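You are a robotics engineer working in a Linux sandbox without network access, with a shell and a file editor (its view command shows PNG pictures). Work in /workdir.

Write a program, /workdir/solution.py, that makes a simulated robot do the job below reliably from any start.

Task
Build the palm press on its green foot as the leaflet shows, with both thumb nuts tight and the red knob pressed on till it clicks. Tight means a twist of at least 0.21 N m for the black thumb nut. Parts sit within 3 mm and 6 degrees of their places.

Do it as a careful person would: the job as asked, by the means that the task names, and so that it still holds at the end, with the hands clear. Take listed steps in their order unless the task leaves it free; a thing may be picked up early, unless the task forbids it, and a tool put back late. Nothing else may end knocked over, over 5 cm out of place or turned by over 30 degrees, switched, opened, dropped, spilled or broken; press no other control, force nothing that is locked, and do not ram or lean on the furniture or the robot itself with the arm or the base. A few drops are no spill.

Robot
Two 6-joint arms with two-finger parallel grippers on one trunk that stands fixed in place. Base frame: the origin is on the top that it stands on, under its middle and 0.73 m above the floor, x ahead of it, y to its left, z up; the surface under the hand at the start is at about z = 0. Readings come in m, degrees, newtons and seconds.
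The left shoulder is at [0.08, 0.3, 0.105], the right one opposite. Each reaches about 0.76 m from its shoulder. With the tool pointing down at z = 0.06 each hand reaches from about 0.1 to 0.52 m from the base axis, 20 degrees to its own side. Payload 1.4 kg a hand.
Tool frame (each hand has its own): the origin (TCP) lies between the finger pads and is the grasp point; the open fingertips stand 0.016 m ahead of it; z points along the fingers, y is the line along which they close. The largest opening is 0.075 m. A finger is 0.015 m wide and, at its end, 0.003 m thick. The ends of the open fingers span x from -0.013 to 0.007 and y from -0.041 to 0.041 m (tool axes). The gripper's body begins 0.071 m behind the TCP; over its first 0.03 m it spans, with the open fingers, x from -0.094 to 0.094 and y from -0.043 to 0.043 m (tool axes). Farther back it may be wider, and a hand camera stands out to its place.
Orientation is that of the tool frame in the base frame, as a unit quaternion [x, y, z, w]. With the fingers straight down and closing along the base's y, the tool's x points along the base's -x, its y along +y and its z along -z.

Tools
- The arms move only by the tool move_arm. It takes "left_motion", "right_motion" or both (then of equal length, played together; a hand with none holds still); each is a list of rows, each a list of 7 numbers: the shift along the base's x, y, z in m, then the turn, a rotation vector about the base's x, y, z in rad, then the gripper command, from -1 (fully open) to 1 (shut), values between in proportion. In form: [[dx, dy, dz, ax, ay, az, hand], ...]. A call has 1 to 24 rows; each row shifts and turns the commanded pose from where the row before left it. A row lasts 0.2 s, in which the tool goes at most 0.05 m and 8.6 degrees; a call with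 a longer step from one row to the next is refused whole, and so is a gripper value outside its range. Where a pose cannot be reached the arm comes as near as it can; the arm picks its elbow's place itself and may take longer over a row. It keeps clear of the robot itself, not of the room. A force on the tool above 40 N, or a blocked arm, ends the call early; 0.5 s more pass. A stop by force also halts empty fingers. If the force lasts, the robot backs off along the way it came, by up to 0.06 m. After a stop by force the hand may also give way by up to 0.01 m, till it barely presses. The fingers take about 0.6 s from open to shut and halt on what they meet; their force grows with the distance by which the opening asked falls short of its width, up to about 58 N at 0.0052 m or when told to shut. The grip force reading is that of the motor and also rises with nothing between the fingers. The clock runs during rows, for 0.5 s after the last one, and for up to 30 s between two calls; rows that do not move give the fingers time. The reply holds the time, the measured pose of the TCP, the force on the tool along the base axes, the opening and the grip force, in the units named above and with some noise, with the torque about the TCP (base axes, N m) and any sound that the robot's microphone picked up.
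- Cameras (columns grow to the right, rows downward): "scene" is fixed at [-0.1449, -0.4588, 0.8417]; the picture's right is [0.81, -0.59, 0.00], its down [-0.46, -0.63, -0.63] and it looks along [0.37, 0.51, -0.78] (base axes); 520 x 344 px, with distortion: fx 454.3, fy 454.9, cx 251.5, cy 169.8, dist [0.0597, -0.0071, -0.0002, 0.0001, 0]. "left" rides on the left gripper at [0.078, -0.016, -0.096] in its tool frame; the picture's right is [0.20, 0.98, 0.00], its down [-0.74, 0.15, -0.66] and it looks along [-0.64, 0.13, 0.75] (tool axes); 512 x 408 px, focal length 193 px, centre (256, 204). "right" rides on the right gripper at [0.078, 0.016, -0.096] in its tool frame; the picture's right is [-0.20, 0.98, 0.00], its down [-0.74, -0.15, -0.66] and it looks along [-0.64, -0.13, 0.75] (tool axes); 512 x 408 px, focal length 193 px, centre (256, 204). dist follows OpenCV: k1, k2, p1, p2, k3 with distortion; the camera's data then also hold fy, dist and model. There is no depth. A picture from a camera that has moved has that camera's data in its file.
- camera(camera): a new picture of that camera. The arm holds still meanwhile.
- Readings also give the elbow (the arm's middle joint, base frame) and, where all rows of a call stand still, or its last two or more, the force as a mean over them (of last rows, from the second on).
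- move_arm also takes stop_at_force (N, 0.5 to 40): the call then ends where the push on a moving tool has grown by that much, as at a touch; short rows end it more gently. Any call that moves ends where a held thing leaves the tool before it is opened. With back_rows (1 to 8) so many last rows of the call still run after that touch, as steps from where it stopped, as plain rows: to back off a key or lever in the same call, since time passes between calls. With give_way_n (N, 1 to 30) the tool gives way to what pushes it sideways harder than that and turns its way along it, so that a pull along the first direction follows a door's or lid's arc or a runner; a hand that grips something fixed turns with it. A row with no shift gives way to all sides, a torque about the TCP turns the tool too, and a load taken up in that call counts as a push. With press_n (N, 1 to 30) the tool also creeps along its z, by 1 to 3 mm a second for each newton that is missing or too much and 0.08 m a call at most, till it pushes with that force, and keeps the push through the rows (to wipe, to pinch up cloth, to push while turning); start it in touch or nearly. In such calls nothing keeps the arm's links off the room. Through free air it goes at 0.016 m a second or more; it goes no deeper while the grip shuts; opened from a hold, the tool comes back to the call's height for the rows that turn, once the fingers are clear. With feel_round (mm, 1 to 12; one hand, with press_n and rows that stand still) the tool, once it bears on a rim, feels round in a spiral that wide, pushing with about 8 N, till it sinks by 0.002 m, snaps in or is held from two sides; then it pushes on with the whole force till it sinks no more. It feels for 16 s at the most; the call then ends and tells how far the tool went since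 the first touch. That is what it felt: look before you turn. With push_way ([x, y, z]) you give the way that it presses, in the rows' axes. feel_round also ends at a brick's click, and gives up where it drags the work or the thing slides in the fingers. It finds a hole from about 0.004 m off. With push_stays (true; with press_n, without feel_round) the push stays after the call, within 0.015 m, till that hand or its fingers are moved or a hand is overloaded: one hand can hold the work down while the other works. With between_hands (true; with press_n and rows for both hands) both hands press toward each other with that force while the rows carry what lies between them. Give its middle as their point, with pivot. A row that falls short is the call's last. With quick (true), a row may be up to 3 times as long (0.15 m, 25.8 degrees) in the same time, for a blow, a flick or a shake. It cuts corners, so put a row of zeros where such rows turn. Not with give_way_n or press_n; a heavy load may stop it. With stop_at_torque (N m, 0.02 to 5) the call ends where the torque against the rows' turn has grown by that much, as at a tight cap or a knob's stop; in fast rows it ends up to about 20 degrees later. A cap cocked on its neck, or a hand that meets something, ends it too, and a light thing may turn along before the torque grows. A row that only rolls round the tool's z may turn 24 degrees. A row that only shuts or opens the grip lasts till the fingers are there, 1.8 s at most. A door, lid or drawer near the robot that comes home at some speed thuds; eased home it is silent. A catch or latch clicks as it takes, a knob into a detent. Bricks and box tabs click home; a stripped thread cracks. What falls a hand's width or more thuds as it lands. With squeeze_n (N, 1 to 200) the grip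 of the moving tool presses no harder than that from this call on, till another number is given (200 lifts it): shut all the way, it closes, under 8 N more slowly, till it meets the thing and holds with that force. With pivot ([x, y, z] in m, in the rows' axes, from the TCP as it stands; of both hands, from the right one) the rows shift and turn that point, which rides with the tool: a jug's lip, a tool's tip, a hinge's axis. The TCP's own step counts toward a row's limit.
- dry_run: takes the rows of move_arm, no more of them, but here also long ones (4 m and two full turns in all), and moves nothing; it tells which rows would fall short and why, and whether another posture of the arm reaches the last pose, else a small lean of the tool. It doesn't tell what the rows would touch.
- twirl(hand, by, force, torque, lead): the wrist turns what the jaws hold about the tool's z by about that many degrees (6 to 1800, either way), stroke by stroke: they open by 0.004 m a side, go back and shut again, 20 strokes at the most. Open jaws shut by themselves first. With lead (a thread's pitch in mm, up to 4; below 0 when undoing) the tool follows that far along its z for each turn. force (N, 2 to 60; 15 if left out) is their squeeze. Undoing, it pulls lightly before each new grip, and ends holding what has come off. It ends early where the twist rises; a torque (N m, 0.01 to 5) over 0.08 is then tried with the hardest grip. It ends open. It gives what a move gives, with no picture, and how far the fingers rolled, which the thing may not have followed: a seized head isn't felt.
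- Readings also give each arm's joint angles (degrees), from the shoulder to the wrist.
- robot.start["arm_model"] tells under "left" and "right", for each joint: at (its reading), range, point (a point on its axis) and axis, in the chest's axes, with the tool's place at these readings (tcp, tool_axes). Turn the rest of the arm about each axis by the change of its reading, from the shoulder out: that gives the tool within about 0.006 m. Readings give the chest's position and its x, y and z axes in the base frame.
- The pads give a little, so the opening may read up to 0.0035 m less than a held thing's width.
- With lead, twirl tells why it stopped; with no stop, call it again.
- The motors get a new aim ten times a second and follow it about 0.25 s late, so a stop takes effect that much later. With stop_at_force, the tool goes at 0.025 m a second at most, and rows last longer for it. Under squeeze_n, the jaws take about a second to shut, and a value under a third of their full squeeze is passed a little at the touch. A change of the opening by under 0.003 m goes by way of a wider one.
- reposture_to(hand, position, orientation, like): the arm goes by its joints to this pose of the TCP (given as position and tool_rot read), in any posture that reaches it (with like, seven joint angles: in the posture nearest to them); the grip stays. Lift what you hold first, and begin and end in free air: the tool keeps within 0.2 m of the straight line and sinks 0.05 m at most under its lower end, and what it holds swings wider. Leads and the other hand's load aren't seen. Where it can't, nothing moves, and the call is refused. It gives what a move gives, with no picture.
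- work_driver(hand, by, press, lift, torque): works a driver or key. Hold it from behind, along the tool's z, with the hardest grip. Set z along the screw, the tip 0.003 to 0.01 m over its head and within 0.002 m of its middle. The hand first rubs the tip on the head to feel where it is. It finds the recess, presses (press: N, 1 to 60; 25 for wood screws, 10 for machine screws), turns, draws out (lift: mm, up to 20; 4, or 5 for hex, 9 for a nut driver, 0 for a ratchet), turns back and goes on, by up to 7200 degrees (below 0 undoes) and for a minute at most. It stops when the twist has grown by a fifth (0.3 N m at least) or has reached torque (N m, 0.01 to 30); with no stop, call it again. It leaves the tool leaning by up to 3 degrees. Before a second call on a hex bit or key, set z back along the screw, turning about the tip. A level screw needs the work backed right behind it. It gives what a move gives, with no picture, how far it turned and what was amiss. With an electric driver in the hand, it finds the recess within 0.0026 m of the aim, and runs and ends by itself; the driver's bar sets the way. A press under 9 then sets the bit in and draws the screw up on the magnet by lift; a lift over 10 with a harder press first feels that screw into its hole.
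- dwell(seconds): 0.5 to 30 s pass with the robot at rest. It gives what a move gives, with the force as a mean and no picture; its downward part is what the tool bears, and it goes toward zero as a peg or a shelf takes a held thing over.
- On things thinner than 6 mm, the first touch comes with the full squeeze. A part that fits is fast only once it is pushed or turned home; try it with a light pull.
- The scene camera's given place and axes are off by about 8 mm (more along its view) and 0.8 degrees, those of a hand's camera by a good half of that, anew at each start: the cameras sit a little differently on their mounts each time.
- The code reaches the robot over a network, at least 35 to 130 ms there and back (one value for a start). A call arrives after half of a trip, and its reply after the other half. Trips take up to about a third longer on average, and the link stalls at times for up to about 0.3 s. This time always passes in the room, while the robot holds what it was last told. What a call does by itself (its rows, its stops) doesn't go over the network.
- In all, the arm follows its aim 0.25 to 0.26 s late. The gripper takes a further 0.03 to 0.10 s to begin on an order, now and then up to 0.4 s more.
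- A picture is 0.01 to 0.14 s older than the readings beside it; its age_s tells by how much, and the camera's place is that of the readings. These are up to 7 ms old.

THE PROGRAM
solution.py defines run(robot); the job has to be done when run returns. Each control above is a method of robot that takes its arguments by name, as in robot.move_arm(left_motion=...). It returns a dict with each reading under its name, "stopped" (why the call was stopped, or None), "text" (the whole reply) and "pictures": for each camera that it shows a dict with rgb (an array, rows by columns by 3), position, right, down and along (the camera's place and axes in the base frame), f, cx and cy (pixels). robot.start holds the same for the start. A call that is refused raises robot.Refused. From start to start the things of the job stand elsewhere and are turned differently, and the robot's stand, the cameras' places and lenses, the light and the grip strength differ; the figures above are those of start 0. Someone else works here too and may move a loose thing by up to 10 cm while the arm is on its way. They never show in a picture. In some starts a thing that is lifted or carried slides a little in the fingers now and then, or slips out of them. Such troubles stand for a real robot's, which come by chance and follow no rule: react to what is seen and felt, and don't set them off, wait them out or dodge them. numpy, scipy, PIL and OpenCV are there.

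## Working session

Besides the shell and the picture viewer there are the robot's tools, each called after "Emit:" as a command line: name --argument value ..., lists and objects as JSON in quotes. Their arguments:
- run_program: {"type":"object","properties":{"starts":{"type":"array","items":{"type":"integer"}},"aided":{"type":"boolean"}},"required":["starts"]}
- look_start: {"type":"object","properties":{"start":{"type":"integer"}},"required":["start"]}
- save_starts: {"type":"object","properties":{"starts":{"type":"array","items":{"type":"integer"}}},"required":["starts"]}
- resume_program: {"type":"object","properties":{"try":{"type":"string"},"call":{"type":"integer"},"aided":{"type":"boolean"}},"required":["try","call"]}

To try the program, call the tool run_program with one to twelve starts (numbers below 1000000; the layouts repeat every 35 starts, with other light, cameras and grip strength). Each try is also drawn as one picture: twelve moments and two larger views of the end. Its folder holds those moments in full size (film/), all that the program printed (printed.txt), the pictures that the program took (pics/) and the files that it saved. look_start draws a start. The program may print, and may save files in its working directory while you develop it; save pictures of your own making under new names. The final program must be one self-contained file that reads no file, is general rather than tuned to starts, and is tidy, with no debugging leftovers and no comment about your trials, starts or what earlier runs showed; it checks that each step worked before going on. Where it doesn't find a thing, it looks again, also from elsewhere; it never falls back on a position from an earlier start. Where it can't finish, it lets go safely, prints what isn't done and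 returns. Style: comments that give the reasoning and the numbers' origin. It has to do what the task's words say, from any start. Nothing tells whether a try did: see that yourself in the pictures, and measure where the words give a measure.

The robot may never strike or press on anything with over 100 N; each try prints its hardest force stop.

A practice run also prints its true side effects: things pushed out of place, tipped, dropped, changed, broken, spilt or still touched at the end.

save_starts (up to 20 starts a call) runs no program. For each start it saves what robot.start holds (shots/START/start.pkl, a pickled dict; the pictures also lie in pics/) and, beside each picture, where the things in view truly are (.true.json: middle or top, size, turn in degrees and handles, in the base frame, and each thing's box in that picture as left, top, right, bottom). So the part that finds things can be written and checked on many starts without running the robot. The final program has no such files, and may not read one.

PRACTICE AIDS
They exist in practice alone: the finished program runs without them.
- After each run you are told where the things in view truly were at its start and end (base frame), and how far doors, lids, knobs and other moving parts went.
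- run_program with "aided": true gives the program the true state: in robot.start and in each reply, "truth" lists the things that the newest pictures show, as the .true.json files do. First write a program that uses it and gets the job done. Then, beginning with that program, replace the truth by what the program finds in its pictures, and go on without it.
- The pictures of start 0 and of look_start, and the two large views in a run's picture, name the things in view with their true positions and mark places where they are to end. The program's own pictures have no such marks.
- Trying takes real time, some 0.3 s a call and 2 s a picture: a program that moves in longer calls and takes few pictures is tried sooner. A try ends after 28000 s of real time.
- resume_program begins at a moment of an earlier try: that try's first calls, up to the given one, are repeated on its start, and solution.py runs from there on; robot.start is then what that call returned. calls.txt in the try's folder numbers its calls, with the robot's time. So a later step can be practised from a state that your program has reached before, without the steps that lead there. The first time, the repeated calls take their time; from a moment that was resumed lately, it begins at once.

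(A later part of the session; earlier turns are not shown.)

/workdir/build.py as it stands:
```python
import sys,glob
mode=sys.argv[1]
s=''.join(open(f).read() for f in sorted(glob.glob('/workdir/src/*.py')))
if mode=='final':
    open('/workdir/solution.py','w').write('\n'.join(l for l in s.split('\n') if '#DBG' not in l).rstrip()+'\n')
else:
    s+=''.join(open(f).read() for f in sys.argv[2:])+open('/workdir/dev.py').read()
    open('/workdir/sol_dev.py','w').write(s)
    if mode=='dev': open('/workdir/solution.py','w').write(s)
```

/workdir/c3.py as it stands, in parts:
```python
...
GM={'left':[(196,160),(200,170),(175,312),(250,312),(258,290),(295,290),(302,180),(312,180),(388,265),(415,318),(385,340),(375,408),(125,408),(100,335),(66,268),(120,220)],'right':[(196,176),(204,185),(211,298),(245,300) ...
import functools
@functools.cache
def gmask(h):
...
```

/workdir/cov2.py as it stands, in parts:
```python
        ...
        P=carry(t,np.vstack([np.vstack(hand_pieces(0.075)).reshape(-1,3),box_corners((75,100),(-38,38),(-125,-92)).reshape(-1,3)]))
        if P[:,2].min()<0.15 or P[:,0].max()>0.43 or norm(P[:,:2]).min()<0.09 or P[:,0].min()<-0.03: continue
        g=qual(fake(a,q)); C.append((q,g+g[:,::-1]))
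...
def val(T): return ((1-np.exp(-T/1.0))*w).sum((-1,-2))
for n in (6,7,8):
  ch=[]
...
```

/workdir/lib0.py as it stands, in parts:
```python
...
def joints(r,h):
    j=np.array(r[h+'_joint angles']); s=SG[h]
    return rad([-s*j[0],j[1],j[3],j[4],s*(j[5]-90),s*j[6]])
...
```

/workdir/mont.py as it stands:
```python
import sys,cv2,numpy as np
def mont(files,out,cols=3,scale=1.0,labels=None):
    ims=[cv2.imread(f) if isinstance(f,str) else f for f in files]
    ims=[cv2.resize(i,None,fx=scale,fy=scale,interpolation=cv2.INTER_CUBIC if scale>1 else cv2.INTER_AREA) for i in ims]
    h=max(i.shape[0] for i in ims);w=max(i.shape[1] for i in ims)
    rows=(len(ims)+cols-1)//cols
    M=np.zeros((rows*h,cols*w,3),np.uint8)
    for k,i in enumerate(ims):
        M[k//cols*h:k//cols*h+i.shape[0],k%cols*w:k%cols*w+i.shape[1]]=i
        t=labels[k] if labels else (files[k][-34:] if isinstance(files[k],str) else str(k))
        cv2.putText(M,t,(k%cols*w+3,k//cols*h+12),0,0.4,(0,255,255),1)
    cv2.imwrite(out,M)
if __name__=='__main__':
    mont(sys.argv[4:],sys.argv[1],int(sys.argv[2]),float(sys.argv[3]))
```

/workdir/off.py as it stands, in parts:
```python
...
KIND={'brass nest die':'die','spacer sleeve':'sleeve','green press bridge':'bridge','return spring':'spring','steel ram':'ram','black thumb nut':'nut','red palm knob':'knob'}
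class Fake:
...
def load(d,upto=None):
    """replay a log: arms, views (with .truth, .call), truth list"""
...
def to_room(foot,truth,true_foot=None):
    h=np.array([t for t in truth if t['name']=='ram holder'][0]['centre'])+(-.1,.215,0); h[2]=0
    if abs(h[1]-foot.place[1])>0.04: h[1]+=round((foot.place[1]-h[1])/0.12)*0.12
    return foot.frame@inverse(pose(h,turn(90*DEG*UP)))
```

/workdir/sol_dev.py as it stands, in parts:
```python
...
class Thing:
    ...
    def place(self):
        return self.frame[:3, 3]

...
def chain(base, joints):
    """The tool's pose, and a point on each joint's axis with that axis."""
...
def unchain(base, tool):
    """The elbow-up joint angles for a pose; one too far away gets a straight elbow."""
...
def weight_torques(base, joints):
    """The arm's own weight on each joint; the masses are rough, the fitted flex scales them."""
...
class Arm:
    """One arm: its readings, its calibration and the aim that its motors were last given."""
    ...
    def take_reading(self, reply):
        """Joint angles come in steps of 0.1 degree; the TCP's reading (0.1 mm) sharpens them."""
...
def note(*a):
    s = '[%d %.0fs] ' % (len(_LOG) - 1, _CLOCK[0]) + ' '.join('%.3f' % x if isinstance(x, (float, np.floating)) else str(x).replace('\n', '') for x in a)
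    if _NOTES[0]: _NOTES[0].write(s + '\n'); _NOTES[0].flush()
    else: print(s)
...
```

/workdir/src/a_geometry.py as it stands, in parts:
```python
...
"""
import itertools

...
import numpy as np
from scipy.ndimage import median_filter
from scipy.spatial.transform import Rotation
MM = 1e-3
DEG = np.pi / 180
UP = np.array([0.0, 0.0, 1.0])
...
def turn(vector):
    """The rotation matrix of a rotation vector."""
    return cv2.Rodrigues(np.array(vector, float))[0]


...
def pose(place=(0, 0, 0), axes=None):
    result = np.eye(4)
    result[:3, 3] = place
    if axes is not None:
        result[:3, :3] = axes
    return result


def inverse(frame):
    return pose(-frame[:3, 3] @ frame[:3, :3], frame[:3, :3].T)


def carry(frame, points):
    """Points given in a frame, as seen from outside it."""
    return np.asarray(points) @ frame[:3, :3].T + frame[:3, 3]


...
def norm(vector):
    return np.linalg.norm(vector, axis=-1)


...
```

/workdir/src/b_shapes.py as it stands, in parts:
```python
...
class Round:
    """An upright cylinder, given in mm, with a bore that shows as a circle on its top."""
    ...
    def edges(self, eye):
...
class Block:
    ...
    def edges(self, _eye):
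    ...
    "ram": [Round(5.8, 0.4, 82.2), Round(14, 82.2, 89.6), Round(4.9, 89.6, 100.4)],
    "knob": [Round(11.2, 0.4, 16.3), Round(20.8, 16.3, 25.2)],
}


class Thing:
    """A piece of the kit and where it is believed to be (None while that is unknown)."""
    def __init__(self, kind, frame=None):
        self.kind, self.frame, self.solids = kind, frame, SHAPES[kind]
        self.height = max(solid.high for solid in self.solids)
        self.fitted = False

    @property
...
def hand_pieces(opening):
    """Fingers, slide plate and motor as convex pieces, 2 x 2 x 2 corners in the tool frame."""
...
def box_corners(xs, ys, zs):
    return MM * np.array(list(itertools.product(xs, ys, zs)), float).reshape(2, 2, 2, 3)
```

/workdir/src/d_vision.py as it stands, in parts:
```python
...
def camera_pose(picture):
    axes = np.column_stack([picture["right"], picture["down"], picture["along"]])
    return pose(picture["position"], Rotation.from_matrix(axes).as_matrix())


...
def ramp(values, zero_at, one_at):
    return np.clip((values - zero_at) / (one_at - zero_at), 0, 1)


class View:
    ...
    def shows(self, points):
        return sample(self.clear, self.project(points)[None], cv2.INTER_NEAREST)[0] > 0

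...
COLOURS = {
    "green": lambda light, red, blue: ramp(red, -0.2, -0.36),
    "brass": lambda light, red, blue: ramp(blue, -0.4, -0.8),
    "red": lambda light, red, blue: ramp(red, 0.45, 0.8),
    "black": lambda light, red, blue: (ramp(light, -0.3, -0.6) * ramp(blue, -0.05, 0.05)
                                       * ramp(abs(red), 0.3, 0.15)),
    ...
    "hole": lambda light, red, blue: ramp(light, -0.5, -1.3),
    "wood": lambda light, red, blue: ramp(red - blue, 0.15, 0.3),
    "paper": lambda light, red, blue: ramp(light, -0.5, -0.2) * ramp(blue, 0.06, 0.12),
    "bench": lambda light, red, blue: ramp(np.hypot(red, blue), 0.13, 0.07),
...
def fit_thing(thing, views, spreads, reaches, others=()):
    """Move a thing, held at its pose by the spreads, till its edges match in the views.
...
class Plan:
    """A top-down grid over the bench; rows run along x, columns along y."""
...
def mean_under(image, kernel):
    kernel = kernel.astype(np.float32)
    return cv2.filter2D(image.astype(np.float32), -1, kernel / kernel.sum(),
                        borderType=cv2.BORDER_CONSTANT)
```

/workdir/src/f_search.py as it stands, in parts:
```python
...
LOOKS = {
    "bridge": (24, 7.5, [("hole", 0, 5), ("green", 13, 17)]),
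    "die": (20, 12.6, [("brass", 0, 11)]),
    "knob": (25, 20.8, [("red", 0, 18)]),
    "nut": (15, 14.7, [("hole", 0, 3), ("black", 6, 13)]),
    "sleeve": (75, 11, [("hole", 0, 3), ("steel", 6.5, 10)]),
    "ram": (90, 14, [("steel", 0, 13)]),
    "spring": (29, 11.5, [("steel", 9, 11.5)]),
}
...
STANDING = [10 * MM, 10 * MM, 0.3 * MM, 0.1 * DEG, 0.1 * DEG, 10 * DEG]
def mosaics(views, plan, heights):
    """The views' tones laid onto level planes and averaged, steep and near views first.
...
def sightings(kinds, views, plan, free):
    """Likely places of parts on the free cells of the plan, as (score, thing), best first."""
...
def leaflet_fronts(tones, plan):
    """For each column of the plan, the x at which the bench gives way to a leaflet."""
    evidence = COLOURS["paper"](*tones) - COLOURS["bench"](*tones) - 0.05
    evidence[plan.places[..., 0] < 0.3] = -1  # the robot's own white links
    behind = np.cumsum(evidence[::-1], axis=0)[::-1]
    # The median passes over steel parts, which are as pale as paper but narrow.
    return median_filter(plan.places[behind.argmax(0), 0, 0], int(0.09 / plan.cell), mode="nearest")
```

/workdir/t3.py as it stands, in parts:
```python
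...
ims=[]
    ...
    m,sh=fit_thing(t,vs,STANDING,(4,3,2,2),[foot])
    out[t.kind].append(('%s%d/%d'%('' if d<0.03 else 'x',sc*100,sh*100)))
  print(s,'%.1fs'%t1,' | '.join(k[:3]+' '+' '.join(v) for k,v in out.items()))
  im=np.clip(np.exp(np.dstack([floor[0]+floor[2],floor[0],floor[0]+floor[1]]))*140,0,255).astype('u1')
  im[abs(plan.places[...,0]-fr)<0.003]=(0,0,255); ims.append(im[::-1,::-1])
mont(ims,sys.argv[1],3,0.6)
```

View /workdir/tmp/m.png

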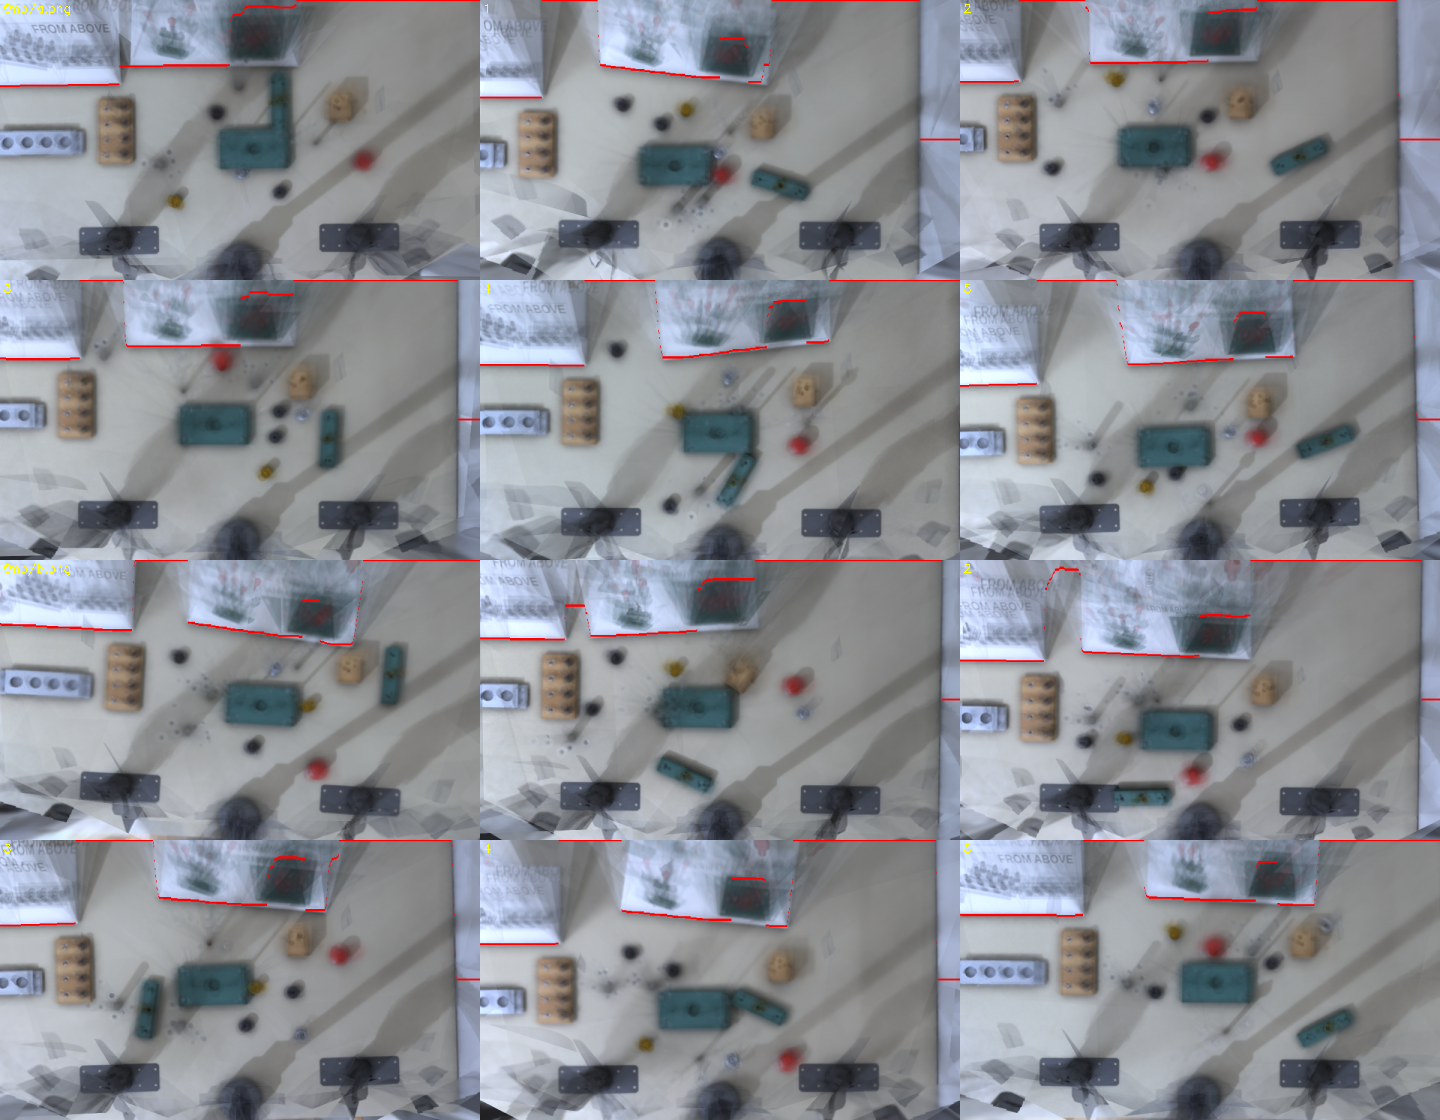

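```bash
cd /workdir && export OMP_NUM_THREADS=1 OPENBLAS_NUM_THREADS=1 && python3 - <<'E'
s=open('src/f_search.py').read()
a=s.index('    evidence = COLOURS["paper"]')
s=s[:a]+'''    paper = mean_under(COLOURS["paper"](*tones), np.ones((4, 4))) > 0.5
    paper[plan.places[..., 0] < 0.3] = False  # the robot's own white links
    paper[-1] = True
    # The median passes over steel parts, which are as pale as paper but narrow.
    return median_filter(plan.places[paper.argmax(0), 0, 0], int(0.15 / plan.cell), mode="nearest")


'''
s=s.replace('''[("steel", 9, 11.5)]''','''[("steel", 9, 11.5), ("ground", 17, 22)]''')
open('src/f_search.py','w').write(s)
s=open('src/d_vision.py').read()
s=s.replace('''    "hole":''','''    "ground": lambda light, red, blue: ramp(blue, 0.13, 0.07),
    "hole":''').replace("ramp(light, -0.5, -0.2) * ramp(blue, 0.06, 0.12)","ramp(light, -0.5, -0.2) * ramp(blue, 0.05, 0.11)")
open('src/d_vision.py','w').write(s)
s=open('t3.py').read()
s=s.replace("out={k","X=[];out={k").replace("    out[t.kind].append","    if d>0.03 and sc>0.4: X.append(t)\n    out[t.kind].append").replace("ims.append(im[::-1,::-1])","im=im[::-1,::-1].copy(); ims.append(im)\n  for t in X: cv2.putText(im,t.kind[:3],(int((0.6-t.place[1])/0.0015),int((0.65-t.place[0])/0.0015)),0,0.7,(0,255,255),1)")
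open('t3.py','w').write(s)
E
python3 build.py x e1.py; (python3 t3.py tmp/a.png 0 1 2 3 4 5 & python3 t3.py tmp/b.png 7 8 9 10 11 12; wait) | sed 's/s bri.*| spr/ spr/' | tr '\n' ';'; python3 mont.py tmp/m.png 1 1 tmp/a.png tmp/b.png
```

```text
0 2.8 spr 74/27 x49/11;1 2.7 spr 84/32 x67/14;2 2.9 spr 79/31 x63/16;3 2.9 spr 84/30 x43/14;4 2.7 spr 85/36 x58/12;5 2.8 spr 87/35 x51/10;7 2.8 spr 85/20 x56/10;8 2.7 spr 89/41 x60/16;9 2.9 spr 92/32 x64/18;10 2.9 spr 91/34 x44/14;11 2.8 spr 90/27 x59/14;12 2.8 spr 85/28 x41/6;
```

View /workdir/tmp/m.png

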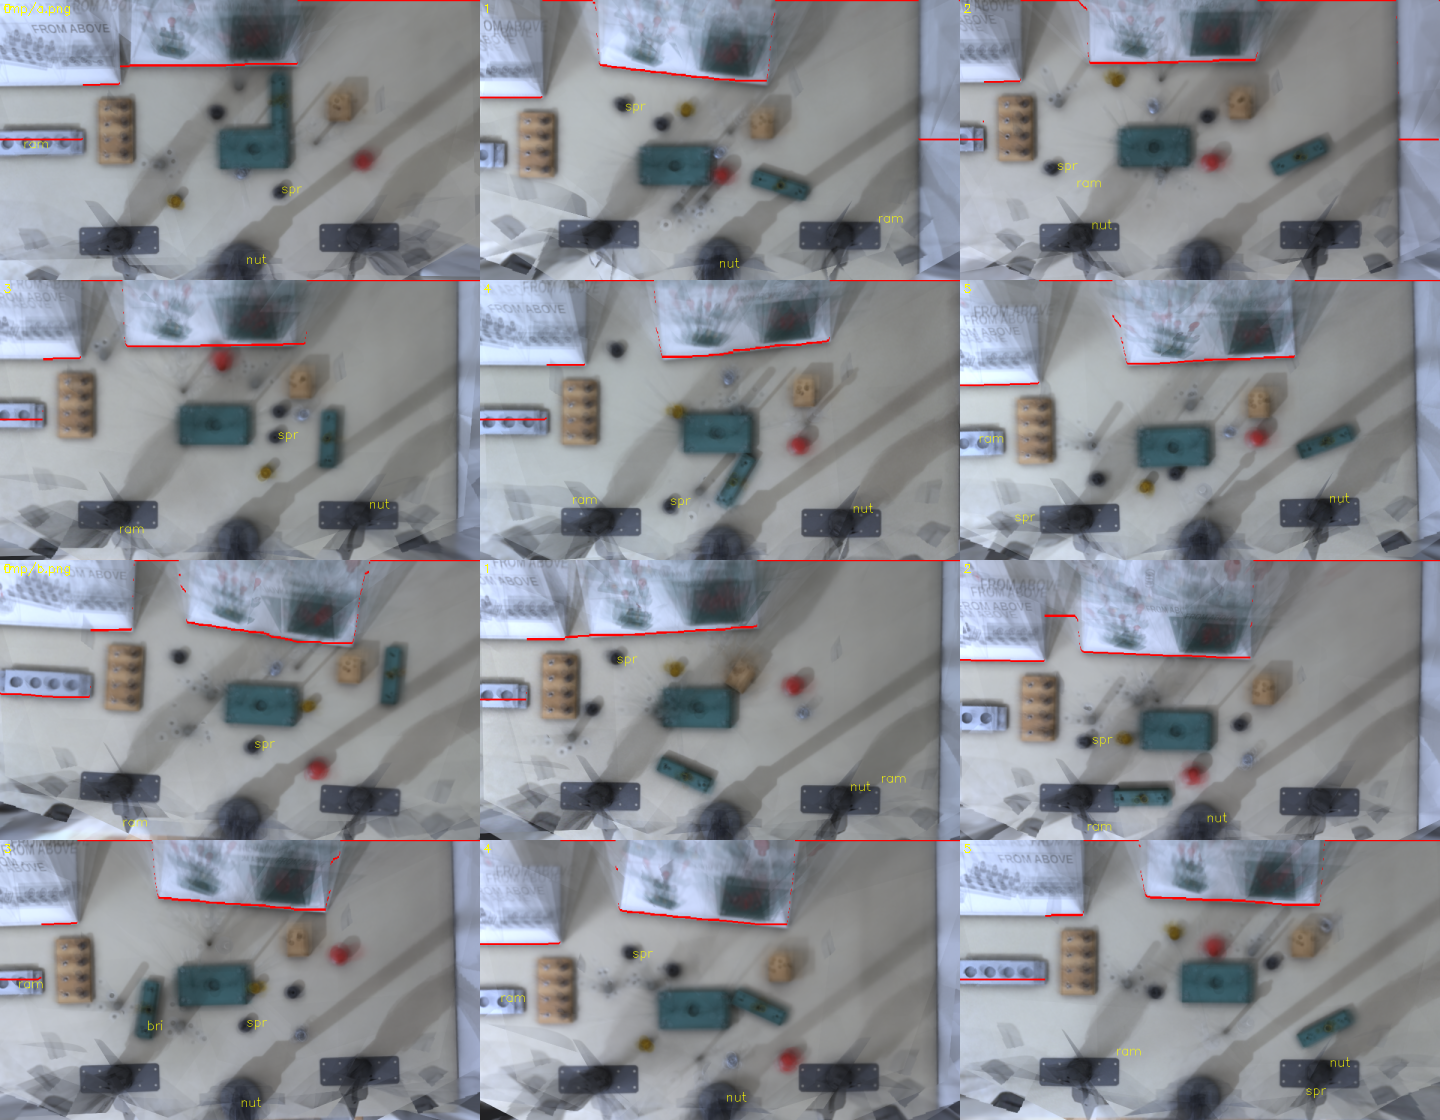

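```bash
cd /workdir && export OMP_NUM_THREADS=1 OPENBLAS_NUM_THREADS=1 && sed -i 's/paper\[plan.places\[..., 0\] < 0.3\] = False  # the robot.s own white links/paper[plan.places[..., 0] < 0.35] = False  # nearer, what is pale is robot or kit/' src/f_search.py && cat > t4.py <<'E'
from off import *
np.set_printoptions(precision=2)
for s in (0,1,2,3,4,5,7):
  L=pickle.load(open('runs/009_start%d/log.pkl'%s,'rb')); R=Fake(L[0][2])
  for nm in ('left','right'):
    a=Arm(R,nm); D=[]
    for n,k,r in L:
        if n=='move_arm' and nm+'_motion' in k:
            T=chain(a.base,a.aim)[0]; Q=[a.aim]
            for row in k[nm+'_motion']: T=pose(T[:3,3]+row[:3],turn(row[3:6])@T[:3,:3]); Q.append(unchain(a.base,T))
            # play-operator state
            q=a.joints.copy()
            for x in Q: q=np.clip(q,x-1.2*DEG,x+1.2*DEG)
            a.aim=Q[-1]; a.take_reading(r)
            D.append([(a.aim-a.joints)/DEG,(a.aim-q)/(1.2*DEG),weight_torques(a.base,a.joints)])
        elif n=='reposture_to' and k['hand']==nm:
            a.aim=unchain(a.base,pose(k['position'],Rotation.from_quat(k['orientation']).as_matrix())); a.take_reading(r); D=[]
    D=np.array(D); o=[]
    for j in range(6):
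        m=abs(D[:,1,j])>0.99; A=np.c_[D[m,1,j],np.ones(m.sum())]; c=np.linalg.lstsq(A,D[m,0,j],rcond=None)[0]
        o.append([*c,np.std(D[m,0,j]-A@c)])
    o=np.array(o); print(s,nm[0],'lag',o[:,0],'bias',o[:,1],'sd',o[:,2])
print(D[:,2].mean(0),D[:,2].std(0))
E
python3 t4.py
```

```text
0 l lag [0.27 0.57 0.87 0.72 0.97 0.95] bias [ 0.02  0.11 -0.23  0.01 -0.11 -0.3 ] sd [0.22 0.31 0.24 0.17 0.28 0.45]
0 r lag [0.28 0.54 0.91 0.61 0.91 0.76] bias [ 0.03  0.04 -0.14 -0.11 -0.06 -0.06] sd [0.16 0.26 0.24 0.31 0.28 0.35]
1 l lag [0.06 0.47 0.92 0.61 0.93 0.88] bias [ 0.1   0.13 -0.22  0.03 -0.16 -0.32] sd [0.29 0.19 0.2  0.22 0.2  0.3 ]
1 r lag [0.29 0.71 0.86 0.33 0.74 1.65] bias [-0.01 -0.02 -0.07 -0.51  0.01  0.71] sd [0.16 0.31 0.2  1.73 0.22 3.1 ]
2 l lag [0.28 0.54 0.79 0.62 1.02 0.85] bias [-0.05  0.06 -0.04  0.05 -0.12 -0.16] sd [0.22 0.25 0.27 0.26 0.31 0.34]
2 r lag [0.21 0.5  0.59 0.02 0.79 1.51] bias [-0.03  0.02  0.02 -0.88  0.09  0.7 ] sd [0.28 0.28 0.5  1.79 0.2  3.12]
3 l lag [0.34 0.46 0.89 0.73 0.9  0.92] bias [-0.07  0.07 -0.13  0.02 -0.06 -0.27] sd [0.37 0.32 0.28 0.26 0.26 0.36]
3 r lag [0.34 0.69 1.   0.82 0.86 0.87] bias [-0.05  0.14 -0.21 -0.01  0.07  0.12] sd [0.37 0.29 0.46 0.44 0.26 0.35]
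4 l lag [0.33 0.48 0.68 0.64 0.79 0.97] bias [ 0.04 -0.04  0.   -0.08 -0.11 -0.2 ] sd [0.22 0.27 0.32 0.3  0.21 0.41]
4 r lag [0.29 0.68 0.98 0.69 0.9  0.77] bias [ 0.04  0.21 -0.25  0.   -0.    0.04] sd [0.26 0.25 0.22 0.27 0.2  0.42]
5 l lag [0.45 0.53 0.91 0.57 1.08 0.93] bias [ 0.04  0.11  0.02 -0.16 -0.02 -0.13] sd [0.6  0.28 0.33 0.24 0.31 0.57]
5 r lag [0.22 0.74 0.95 0.86 0.81 1.  ] bias [-0.04  0.1  -0.14  0.01 -0.02  0.01] sd [0.36 0.5  0.45 0.34 0.24 0.49]
7 l lag [0.47 0.5  0.9  0.8  0.92 1.05] bias [-0.    0.1  -0.23  0.12 -0.01 -0.22] sd [0.28 0.35 0.32 0.28 0.3  0.4 ]
7 r lag [0.31 0.52 0.85 0.81 0.88 0.78] bias [-0.07  0.06 -0.15  0.04  0.02  0.16] sd [0.25 0.3  0.31 0.17 0.25 0.36]
[ 0.    3.23  5.32  0.47 -0.06  0.  ] [0.   2.17 0.27 0.21 0.2  0.02]
```

```bash
cd /workdir && export OMP_NUM_THREADS=1 OPENBLAS_NUM_THREADS=1 && cat > t5.py <<'E'
from off import *
np.set_printoptions(precision=1)
for s in (1,2):
    L=pickle.load(open('runs/009_start%d/log.pkl'%s,'rb')); R=Fake(L[0][2]); nm='right'
    a=Arm(R,nm)
    for i,(n,k,r) in enumerate(L):
        if n=='move_arm' and nm+'_motion' in k:
            T=chain(a.base,a.aim)[0]; Q=[a.aim]
            for row in k[nm+'_motion']: T=pose(T[:3,3]+row[:3],turn(row[3:6])@T[:3,:3]); Q.append(unchain(a.base,T))
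            a.aim=Q[-1]; a.take_reading(r)
            if abs(a.aim-a.joints).max()>2*DEG: print(s,i,len(Q),a.aim/DEG,(a.aim-a.joints)/DEG,(Q[-1]-Q[-2])/DEG,r['text'][:200],list(r))
        elif n=='reposture_to' and k['hand']==nm:
            a.aim=unchain(a.base,pose(k['position'],Rotation.from_quat(k['orientation']).as_matrix())); a.take_reading(r); D=[]
print(L[-1][2]['text'])
E
python3 t5.py | cut -c1-900
```

```text
1 24 16 [-20. -15.  97.  84.   0. 110.] [-0.1  2.   0.1 -5.9 -3.7 14.3] [0. 0. 0. 0. 0. 0.] clock: 32.6
left_position: [0.2604, 0.3717, 0.2082]
left_tool_rot: [-0.179, 0.973, 0.02, 0.147]
left_wrist_force: [-1.5, -0.2, -1.1]
left_torque: [-0.07, 0.03, 0.01]
left_gripper_width: 0.075
left_fin ['stopped', 'text', 'clock', 'left_position', 'left_tool_rot', 'left_wrist_force', 'left_torque', 'left_gripper_width', 'left_finger_force', 'left_joint angles', 'left_elbow', 'right_position', 'right_tool_rot', 'right_wrist_force', 'right_torque', 'right_gripper_width', 'right_finger_force', 'right_joint angles', 'right_elbow', "right joints allow a turn about the tool's z of", 'chest position', 'chest axes', 'truth', 'pictures']
1 42 18 [-20. -15.  97.  80.   0.   0.] [ 0.1  0.5 -0.8 -0.8 -0.6  2.2] [ 1.2  0.6 -0.5 -0.2 -1.2  6.5] clock: 53.0
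left_position: [0.2616, 0.3723, 0.2096]
left_tool_rot: [-0.178, 0.973, 0.021, 0.149]
left_wrist_force: [-0.7, -0.8, -1.3]
left_torque: [-0.02, -0.01, 0.0]
left_gripper_width: 0.075
left_fi ['stopped', 'text', 'clock', 'left_position', 'left_tool_rot', 'left_wrist_force', 'left_torque', 'left_gripper_width', 'left_finger_force', 'left_joint angles', 'left_elbow', 'right_position', 'right_tool_rot', 'right_wrist_force', 'right_torque', 'right_gripper_width', 'right_finger_force', 'right_joint angles', 'right_elbow', "right joints allow a turn about the tool's z of", 'chest position', 'chest axes', 'truth', 'pictures']
2 24 16 [-20. -15.  97.  84.   0. 110.] [-0.4  2.  -0.  -6.7 -3.3 14.6] [0. 0. 0. 0. 0. 0.] clock: 32.6
left_position: [0.2599, 0.3722, 0.2084]
left_tool_rot: [-0.177, 0.973, 0.022, 0.148]
left_wrist_force: [-1.5, 0.0, -1.4]
left_torque: [-0.03, 0.03, 0.02]
left_gripper_width: 0.075
left_fin ['stopped', 'text', 'clock', 'left_position', 'left_tool_rot', 'left_wrist_force', 'left_torque', 'left_gripper_width', 'left_finger_force', 'left_joint angles', 'left_elbow', 'right_position', 'right_tool_rot', 'right_wrist_force', 'right_torque', 'right_gripper_width', 'right_finger_force', 'right_joint angles', 'right_elbow', "right joints allow a turn about the tool's z of", 'chest position', 'chest axes', 'truth', 'pictures']
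clock: 124.4
left_position: [0.2673, 0.3725, 0.2125]
left_tool_rot: [-0.173, 0.972, 0.023, 0.158]
left_wrist_force: [-1.0, 0.2, -0.5]
left_mean force: [-0.25, -0.1, -0.88]
left_torque: [-0.02, -0.02, 0.02]
left_gripper_width: 0.075
left_finger_force: 0.0
left_joint angles: [-19.8, -15.0, 0.0, 96.8, 79.8, 89.5, 0.6]
left_elbow: [0.0139, 0.2841, 0.36]
right_position: [0.2667, -0.3761, 0.2093]
right_tool_rot: [0.168, 0.974, -0.029, 0.151]
right_wrist_force: [1.0, 0.5, 0.3]
right_mean force: [1.1, -0.29, -0.06]
right_torque: [-0.03, 0.0, 0.07]
right_gripper_width: 0.075
right_finger_force: 0.0
right_joint angles: [-19.9, -14.5, 0.0, 97.1, 79.7, 90.3, -0.5]
right_elbow: [0.0172, -0.2839, 0.361]
right joints allow a turn about the tool's z of: [130.0, -130.0]
chest position: [-0.0, 0.0001, 0.1049]
chest axes: [[1.0, 0.0, 0.0], [0.0, 1.0, 0.0], [0.0, 0.0, 1.0]]
```

```bash
cd /workdir && export OMP_NUM_THREADS=1 OPENBLAS_NUM_THREADS=1 && cat > t5.py <<'E'
from off import *
np.set_printoptions(precision=2)
L=pickle.load(open('runs/009_start0/log.pkl','rb')); R=Fake(L[0][2]); a=Arm(R,'left'); D=[]
for i,(n,k,r) in enumerate(L):
    if n=='move_arm': a.take_reading(r)
    if n=='camera' and k['camera']=='left':
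        p=r['pictures']['left']; q=unchain(a.base,camera_pose(p)@inverse(a.given_mount)); D.append(np.r_[(q-a.joints)/DEG,p['age_s']])
print(np.array(D)[::2])
E
python3 t5.py; sed -i 's/or P\[:,0\].min()<-0.03/or P[:,0].min()<-0.03 or P[:,1].max()>0.44/; s/for n in (6,7,8)/for n in (8,9)/' cov2.py; python3 cov2.py
```

```text
[[ 0.15 -0.19  0.23 -0.04  0.   -0.36  0.04]
 [-0.11 -0.18  0.12  0.09 -0.06  0.22  0.02]
 [-0.05  0.02 -0.09  0.04 -0.11  0.22  0.04]
 [ 0.39 -0.01  0.18  0.09 -0.25 -0.23  0.04]
 [ 0.4   0.07 -0.03 -0.04 -0.12 -0.42  0.04]
 [-0.04 -0.32  0.55 -0.06  0.08  0.03  0.04]
 [-0.27 -0.07  0.15  0.15  0.11  0.37  0.02]
 [-0.02  0.02 -0.05  0.02  0.02 -0.07  0.03]
 [ 0.06 -0.06 -0.04  0.03  0.   -0.07  0.02]]
300
542
8 [0.    0.823 1.171 1.446 2.837]
[-40. -15.  97.  84.   0. 110.] [0.228 0.103 0.225]
[-20. -25. 105.  84. -20. 110.] [0.224 0.138 0.244]
[-10. -25. 105.  84. -20. 110.] [0.25  0.169 0.244]
[ -10.  -25.  105.   84.   20. -110.] [0.283 0.357 0.245]
[ -10.  -25.  105.   84.   20. -110.] [0.283 0.357 0.245]
[-10. -15.  97.  84.  20. -75.] [0.297 0.356 0.244]
[ 20. -25. 105.  84. -20. 110.] [0.289 0.283 0.245]
[ 20. -15.  97.  84. -20. 110.] [0.327 0.297 0.251]
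9 [0.    0.906 1.379 1.69  3.045]
[-50. -15.  97.  84.   0. 110.] [0.192 0.076 0.225]
[-40. -15.  97.  84.   0. 110.] [0.228 0.103 0.225]
[-20. -25. 105.  84. -20. 110.] [0.224 0.138 0.244]
[ -10.  -25.  105.   84.   20. -110.] [0.283 0.357 0.245]
[ -10.  -25.  105.   84.   20. -110.] [0.283 0.357 0.245]
[-10. -15.  97.  84.  20. -75.] [0.297 0.356 0.244]
[ 20. -25. 105.  84. -20. 110.] [0.289 0.283 0.245]
[ 20. -15.  97.  84. -20.  40.] [0.279 0.292 0.234]
[ 20. -15.  97.  84. -20. 110.] [0.327 0.297 0.251]
```

```bash
cd /workdir && export OMP_NUM_THREADS=1 OPENBLAS_NUM_THREADS=1 && cat >> src/f_search.py <<'E'
def best_views(thing, views, count=5):
    whole = [view for view in views if view.shows(thing.edges(view.eye)[0]).mean() > 0.6]
    return sorted(whole, key=lambda view: norm(view.eye - thing.place))[:count]


class Bench:
    """The foot, the parts, and all else that the hands have to keep clear of."""

    def __init__(self, views, foot):
        self.foot = foot
        self.parts = [Thing(kind) for kind in (*LOOKS, "sleeve", "nut")]
        self.plan = plan = Plan((-0.05, -0.66), (0.66, 0.66), 1.5 * MM)
        floor = mosaics(views, plan, [0])[0]
        self.fronts = leaflet_fronts(floor, plan)
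        covered = (COLOURS["bench"](*floor) < 0.5) & (COLOURS["green"](*floor) < 0.2)
        walled = covered[abs(plan.places[:, 0, 0] - 0.28) < 0.12].mean(0) > 0.9
        self.wall = plan.places[0, walled & (plan.places[0, :, 1] < -0.45), 1].max(initial=-0.7)
        # Wooden holders stand up to 38 mm high, the arms' base plates under 10.
        self.patches = [(self.distances_to(COLOURS["wood"](*floor) > 0.5), 38 * MM),
                        (self.distances_to(COLOURS["black"](*floor) > 0.5), 10 * MM)]
        self.robot = Thing("robot", pose())

    def distances_to(self, mask):
        """Each cell's distance from those patches of a mask that are wider than any part."""
        wide = cv2.morphologyEx(mask.astype(np.uint8), cv2.MORPH_OPEN,
                                np.ones((int(45 * MM / self.plan.cell),) * 2, np.uint8))
        return self.plan.cell * np.minimum(cv2.distanceTransform(1 - wide, cv2.DIST_L2, 5), 1000)

    def things(self, *but):
        return [thing for thing in (self.foot, *self.parts)
                if thing.frame is not None and thing not in but]

    def distance(self, points, *but):
        """How far points are from everything but the named things; beyond 5 cm only roughly."""
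        cells = np.rint((points[:, :2] - self.plan.least) / self.plan.cell).astype(int)
        rows, columns = np.clip(cells, 0, np.array(self.plan.places.shape[:2]) - 1).T
        x, y, z = points.T
        # A leaflet leans back by 27 degrees.
        fronts = minimum_filter1d(self.fronts, int(0.03 / self.plan.cell))[columns]
        gaps = [0.89 * (fronts - x) + 0.45 * z, y - self.wall, self.robot.distance(points)]
        gaps += [np.hypot(distances[rows, columns], np.maximum(z - height, 0))
                 for distances, height in self.patches]
        gaps = np.min(gaps, axis=0)
        for thing in self.things(*but):
            near = norm(points - thing.place) < thing.reach + 0.05
            if near.any():
                gaps[near] = np.minimum(gaps[near], thing.distance(points[near]))
        return gaps

    def find_missing(self, views, plan=None):
        """Give each part whose place is unknown the best place that the views bear out."""
        missing, plan = [part for part in self.parts if part.frame is None], plan or self.plan
        low = np.insert(plan.places.reshape(-1, 2), 2, 5 * MM, axis=1)
        free = self.distance(low).reshape(plan.places.shape[:2]) > 3 * MM
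        checked = []
        for score, thing in sightings(sorted({part.kind for part in missing}), views, plan, free):
            if score > 0.25:
                thing, met = fit_thing(thing, best_views(thing, views), STANDING, (4, 3, 2, 2),
                                       self.things())
                checked.append((score * met, thing))
        for score, thing in sorted(checked, key=lambda each: -each[0]):
            for part in missing:
                # True parts reach 0.15 and more, chance likenesses stay under 0.12.
                if (part.frame is None and part.kind == thing.kind and score > 0.135
                        and self.distance(np.array([thing.place + 5 * MM * UP]))[0] > 3 * MM):
                    part.frame = thing.frame
                    note('found', part.kind, part.place, score)  #DBG


E
python3 - <<'E'
s=open('src/a_geometry.py').read()
s=s.replace("import median_filter","import median_filter, minimum_filter1d").replace("import itertools","import functools\nimport itertools")
open('src/a_geometry.py','w').write(s)
s=open('src/d_vision.py').read()
s=s.replace('ramp(red - blue, 0.15, 0.3),','ramp(red, 0.05, 0.12) * ramp(blue, -0.05, -0.12),')
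open('src/d_vision.py','w').write(s)
s=open('src/b_shapes.py').read()
s=s.replace('''Round(20.8, 16.3, 25.2)],
''','''Round(20.8, 16.3, 25.2)],
    "robot": [Round(55, 0, 75), Round(32, 75, 900)]  # the camera mast and the arms' turrets
    + [Round(45, 0, 150, x=60, y=y) for y in (-300, 300)],
''')
s=s.replace('''        self.fitted = False
''','''        self.reach = max(norm(solid.edges(UP)[:, :3]).max() for solid in self.solids)
        self.fitted = False
''')
s=s.rstrip()+'''


@functools.lru_cache(maxsize=32)
def hand_surface(opening):
    """Points on the whole hand with its camera, closest together near the fingertips."""
    found = []
    for corners in hand_pieces(opening) + [box_corners((70, 102), (-38, 38), (-127, -90)),
                                           box_corners((-15, 70), (-22, 22), (-122, -105))]:
        spacing = 4 * MM + 0.12 * max(0, -corners[..., 2].max())
        for axis in range(3):
            first, second = np.moveaxis(corners, axis, 0)
            count = int(norm(second - first).max() / spacing) + 2
            corners = np.linspace(first, second, count, axis=axis)
        outer = np.ones(corners.shape[:3], bool)
        outer[1:-1, 1:-1, 1:-1] = False
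        found.append(corners[outer])
    return np.vstack(found)


'''
open('src/b_shapes.py','w').write(s)
E
python3 build.py x e1.py; cat > t3.py <<'E'
from off import *
print(len(hand_surface(0.04)))
sol_dev.note=lambda *a:None
for s in sys.argv[1:]:
  arms,views,foot,truth=pickle.load(open('tmp/S%s.pkl'%s,'rb')); G=to_room(foot,truth)
  t0=time.time(); b=Bench(views,foot); b.find_missing(views)
  print(s,'%.1fs'%(time.time()-t0),'wall %.3f'%b.wall,[round(float(min(norm(carry(G,u['centre'])[:2]-t.place[:2]) for u in truth if KIND.get(u['name'])==t.kind)/MM),1) if t.frame is not None else None for t in b.parts])
  pickle.dump((arms,b),open('tmp/B%s.pkl'%s,'wb'))
E
python3 t3.py 0 1 2 3 4 5 & python3 t3.py 7 8 9 10 11 12; wait
```

```text
2314
2314Traceback (most recent call last):
  File "/workdir/t3.py", line 6, in <module>
    t0=time.time(); b=Bench(views,foot); b.find_missing(views)
                                         ~~~~~~~~~~~~~~^^^^^^^
  File "/workdir/sol_dev.py", line 1002, in find_missing
    free = self.distance(low).reshape(plan.places.shape[:2]) > 3 * MM
           ~~~~~~~~~~~~~^^^^^
  File "/workdir/sol_dev.py", line 993, in distance
    near = norm(points - thing.place) < thing.reach + 0.05
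                                        ^^^^^^^^^^^
AttributeError: 'Thing' object has no attribute 'reach'
Traceback (most recent call last):
  File "/workdir/t3.py", line 6, in <module>
    t0=time.time(); b=Bench(views,foot); b.find_missing(views)
                                         ~~~~~~~~~~~~~~^^^^^^^
  File "/workdir/sol_dev.py", line 1002, in find_missing
    free = self.distance(low).reshape(plan.places.shape[:2]) > 3 * MM
           ~~~~~~~~~~~~~^^^^^
  File "/workdir/sol_dev.py", line 993, in distance
    near = norm(points - thing.place) < thing.reach + 0.05
                                        ^^^^^^^^^^^
AttributeError: 'Thing' object has no attribute 'reach'
```

```bash
cd /workdir && export OMP_NUM_THREADS=1 OPENBLAS_NUM_THREADS=1 && sed -i 's/b=Bench(views,foot)/b=Bench(views,Thing("foot",foot.frame))/' t3.py; python3 t3.py 0 1 2 3 4 5 & python3 t3.py 7 8 9 10 11 12; wait
```

```text
2314
7 4.0s wall -0.700 [0.4, 1.0, 0.6, 1.0, 0.7, 0.5, 3.5, 0.4, 0.8]
8 3.9s wall -0.554 [22.1, 22.4, 22.4, 22.1, 21.8, 22.4, 22.3, 21.8, 22.0]
9 3.7s wall -0.552 [0.5, 0.5, 0.4, 0.1, 0.5, 0.9, 1.4, 0.4, 0.9]
10 3.8s wall -0.543 [0.5, 0.2, 0.3, 0.6, 0.6, 0.5, 1.7, 0.6, 0.3]
11 3.7s wall -0.546 [0.2, 0.7, 0.3, 0.9, 0.7, 0.6, 0.8, 0.9, 0.7]
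12 3.7s wall -0.650 [0.5, 0.2, 0.6, 0.6, 0.5, 0.5, 3.8, 0.6, 0.4]
2314
0 4.1s wall -0.647 [0.2, 0.8, 0.5, 0.3, 0.6, 0.4, 1.6, 0.7, 0.2]
1 4.0s wall -0.501 [0.3, 0.4, 0.4, 0.4, 0.2, 0.2, 1.6, 0.9, 0.4]
2 3.9s wall -0.500 [0.7, 0.3, 0.6, 0.4, 0.5, 0.4, 1.7, 0.7, 0.4]
3 3.9s wall -0.546 [0.9, 0.8, 0.5, 0.4, 0.3, 0.6, 2.2, 0.6, 0.9]
4 3.8s wall -0.605 [0.4, 0.5, 0.6, 0.9, 0.2, 0.3, 0.2, 0.6, 0.5]
5 3.9s wall -0.545 [0.6, 0.5, 0.7, 0.1, 0.5, 0.2, 1.8, 0.7, 0.6]
```

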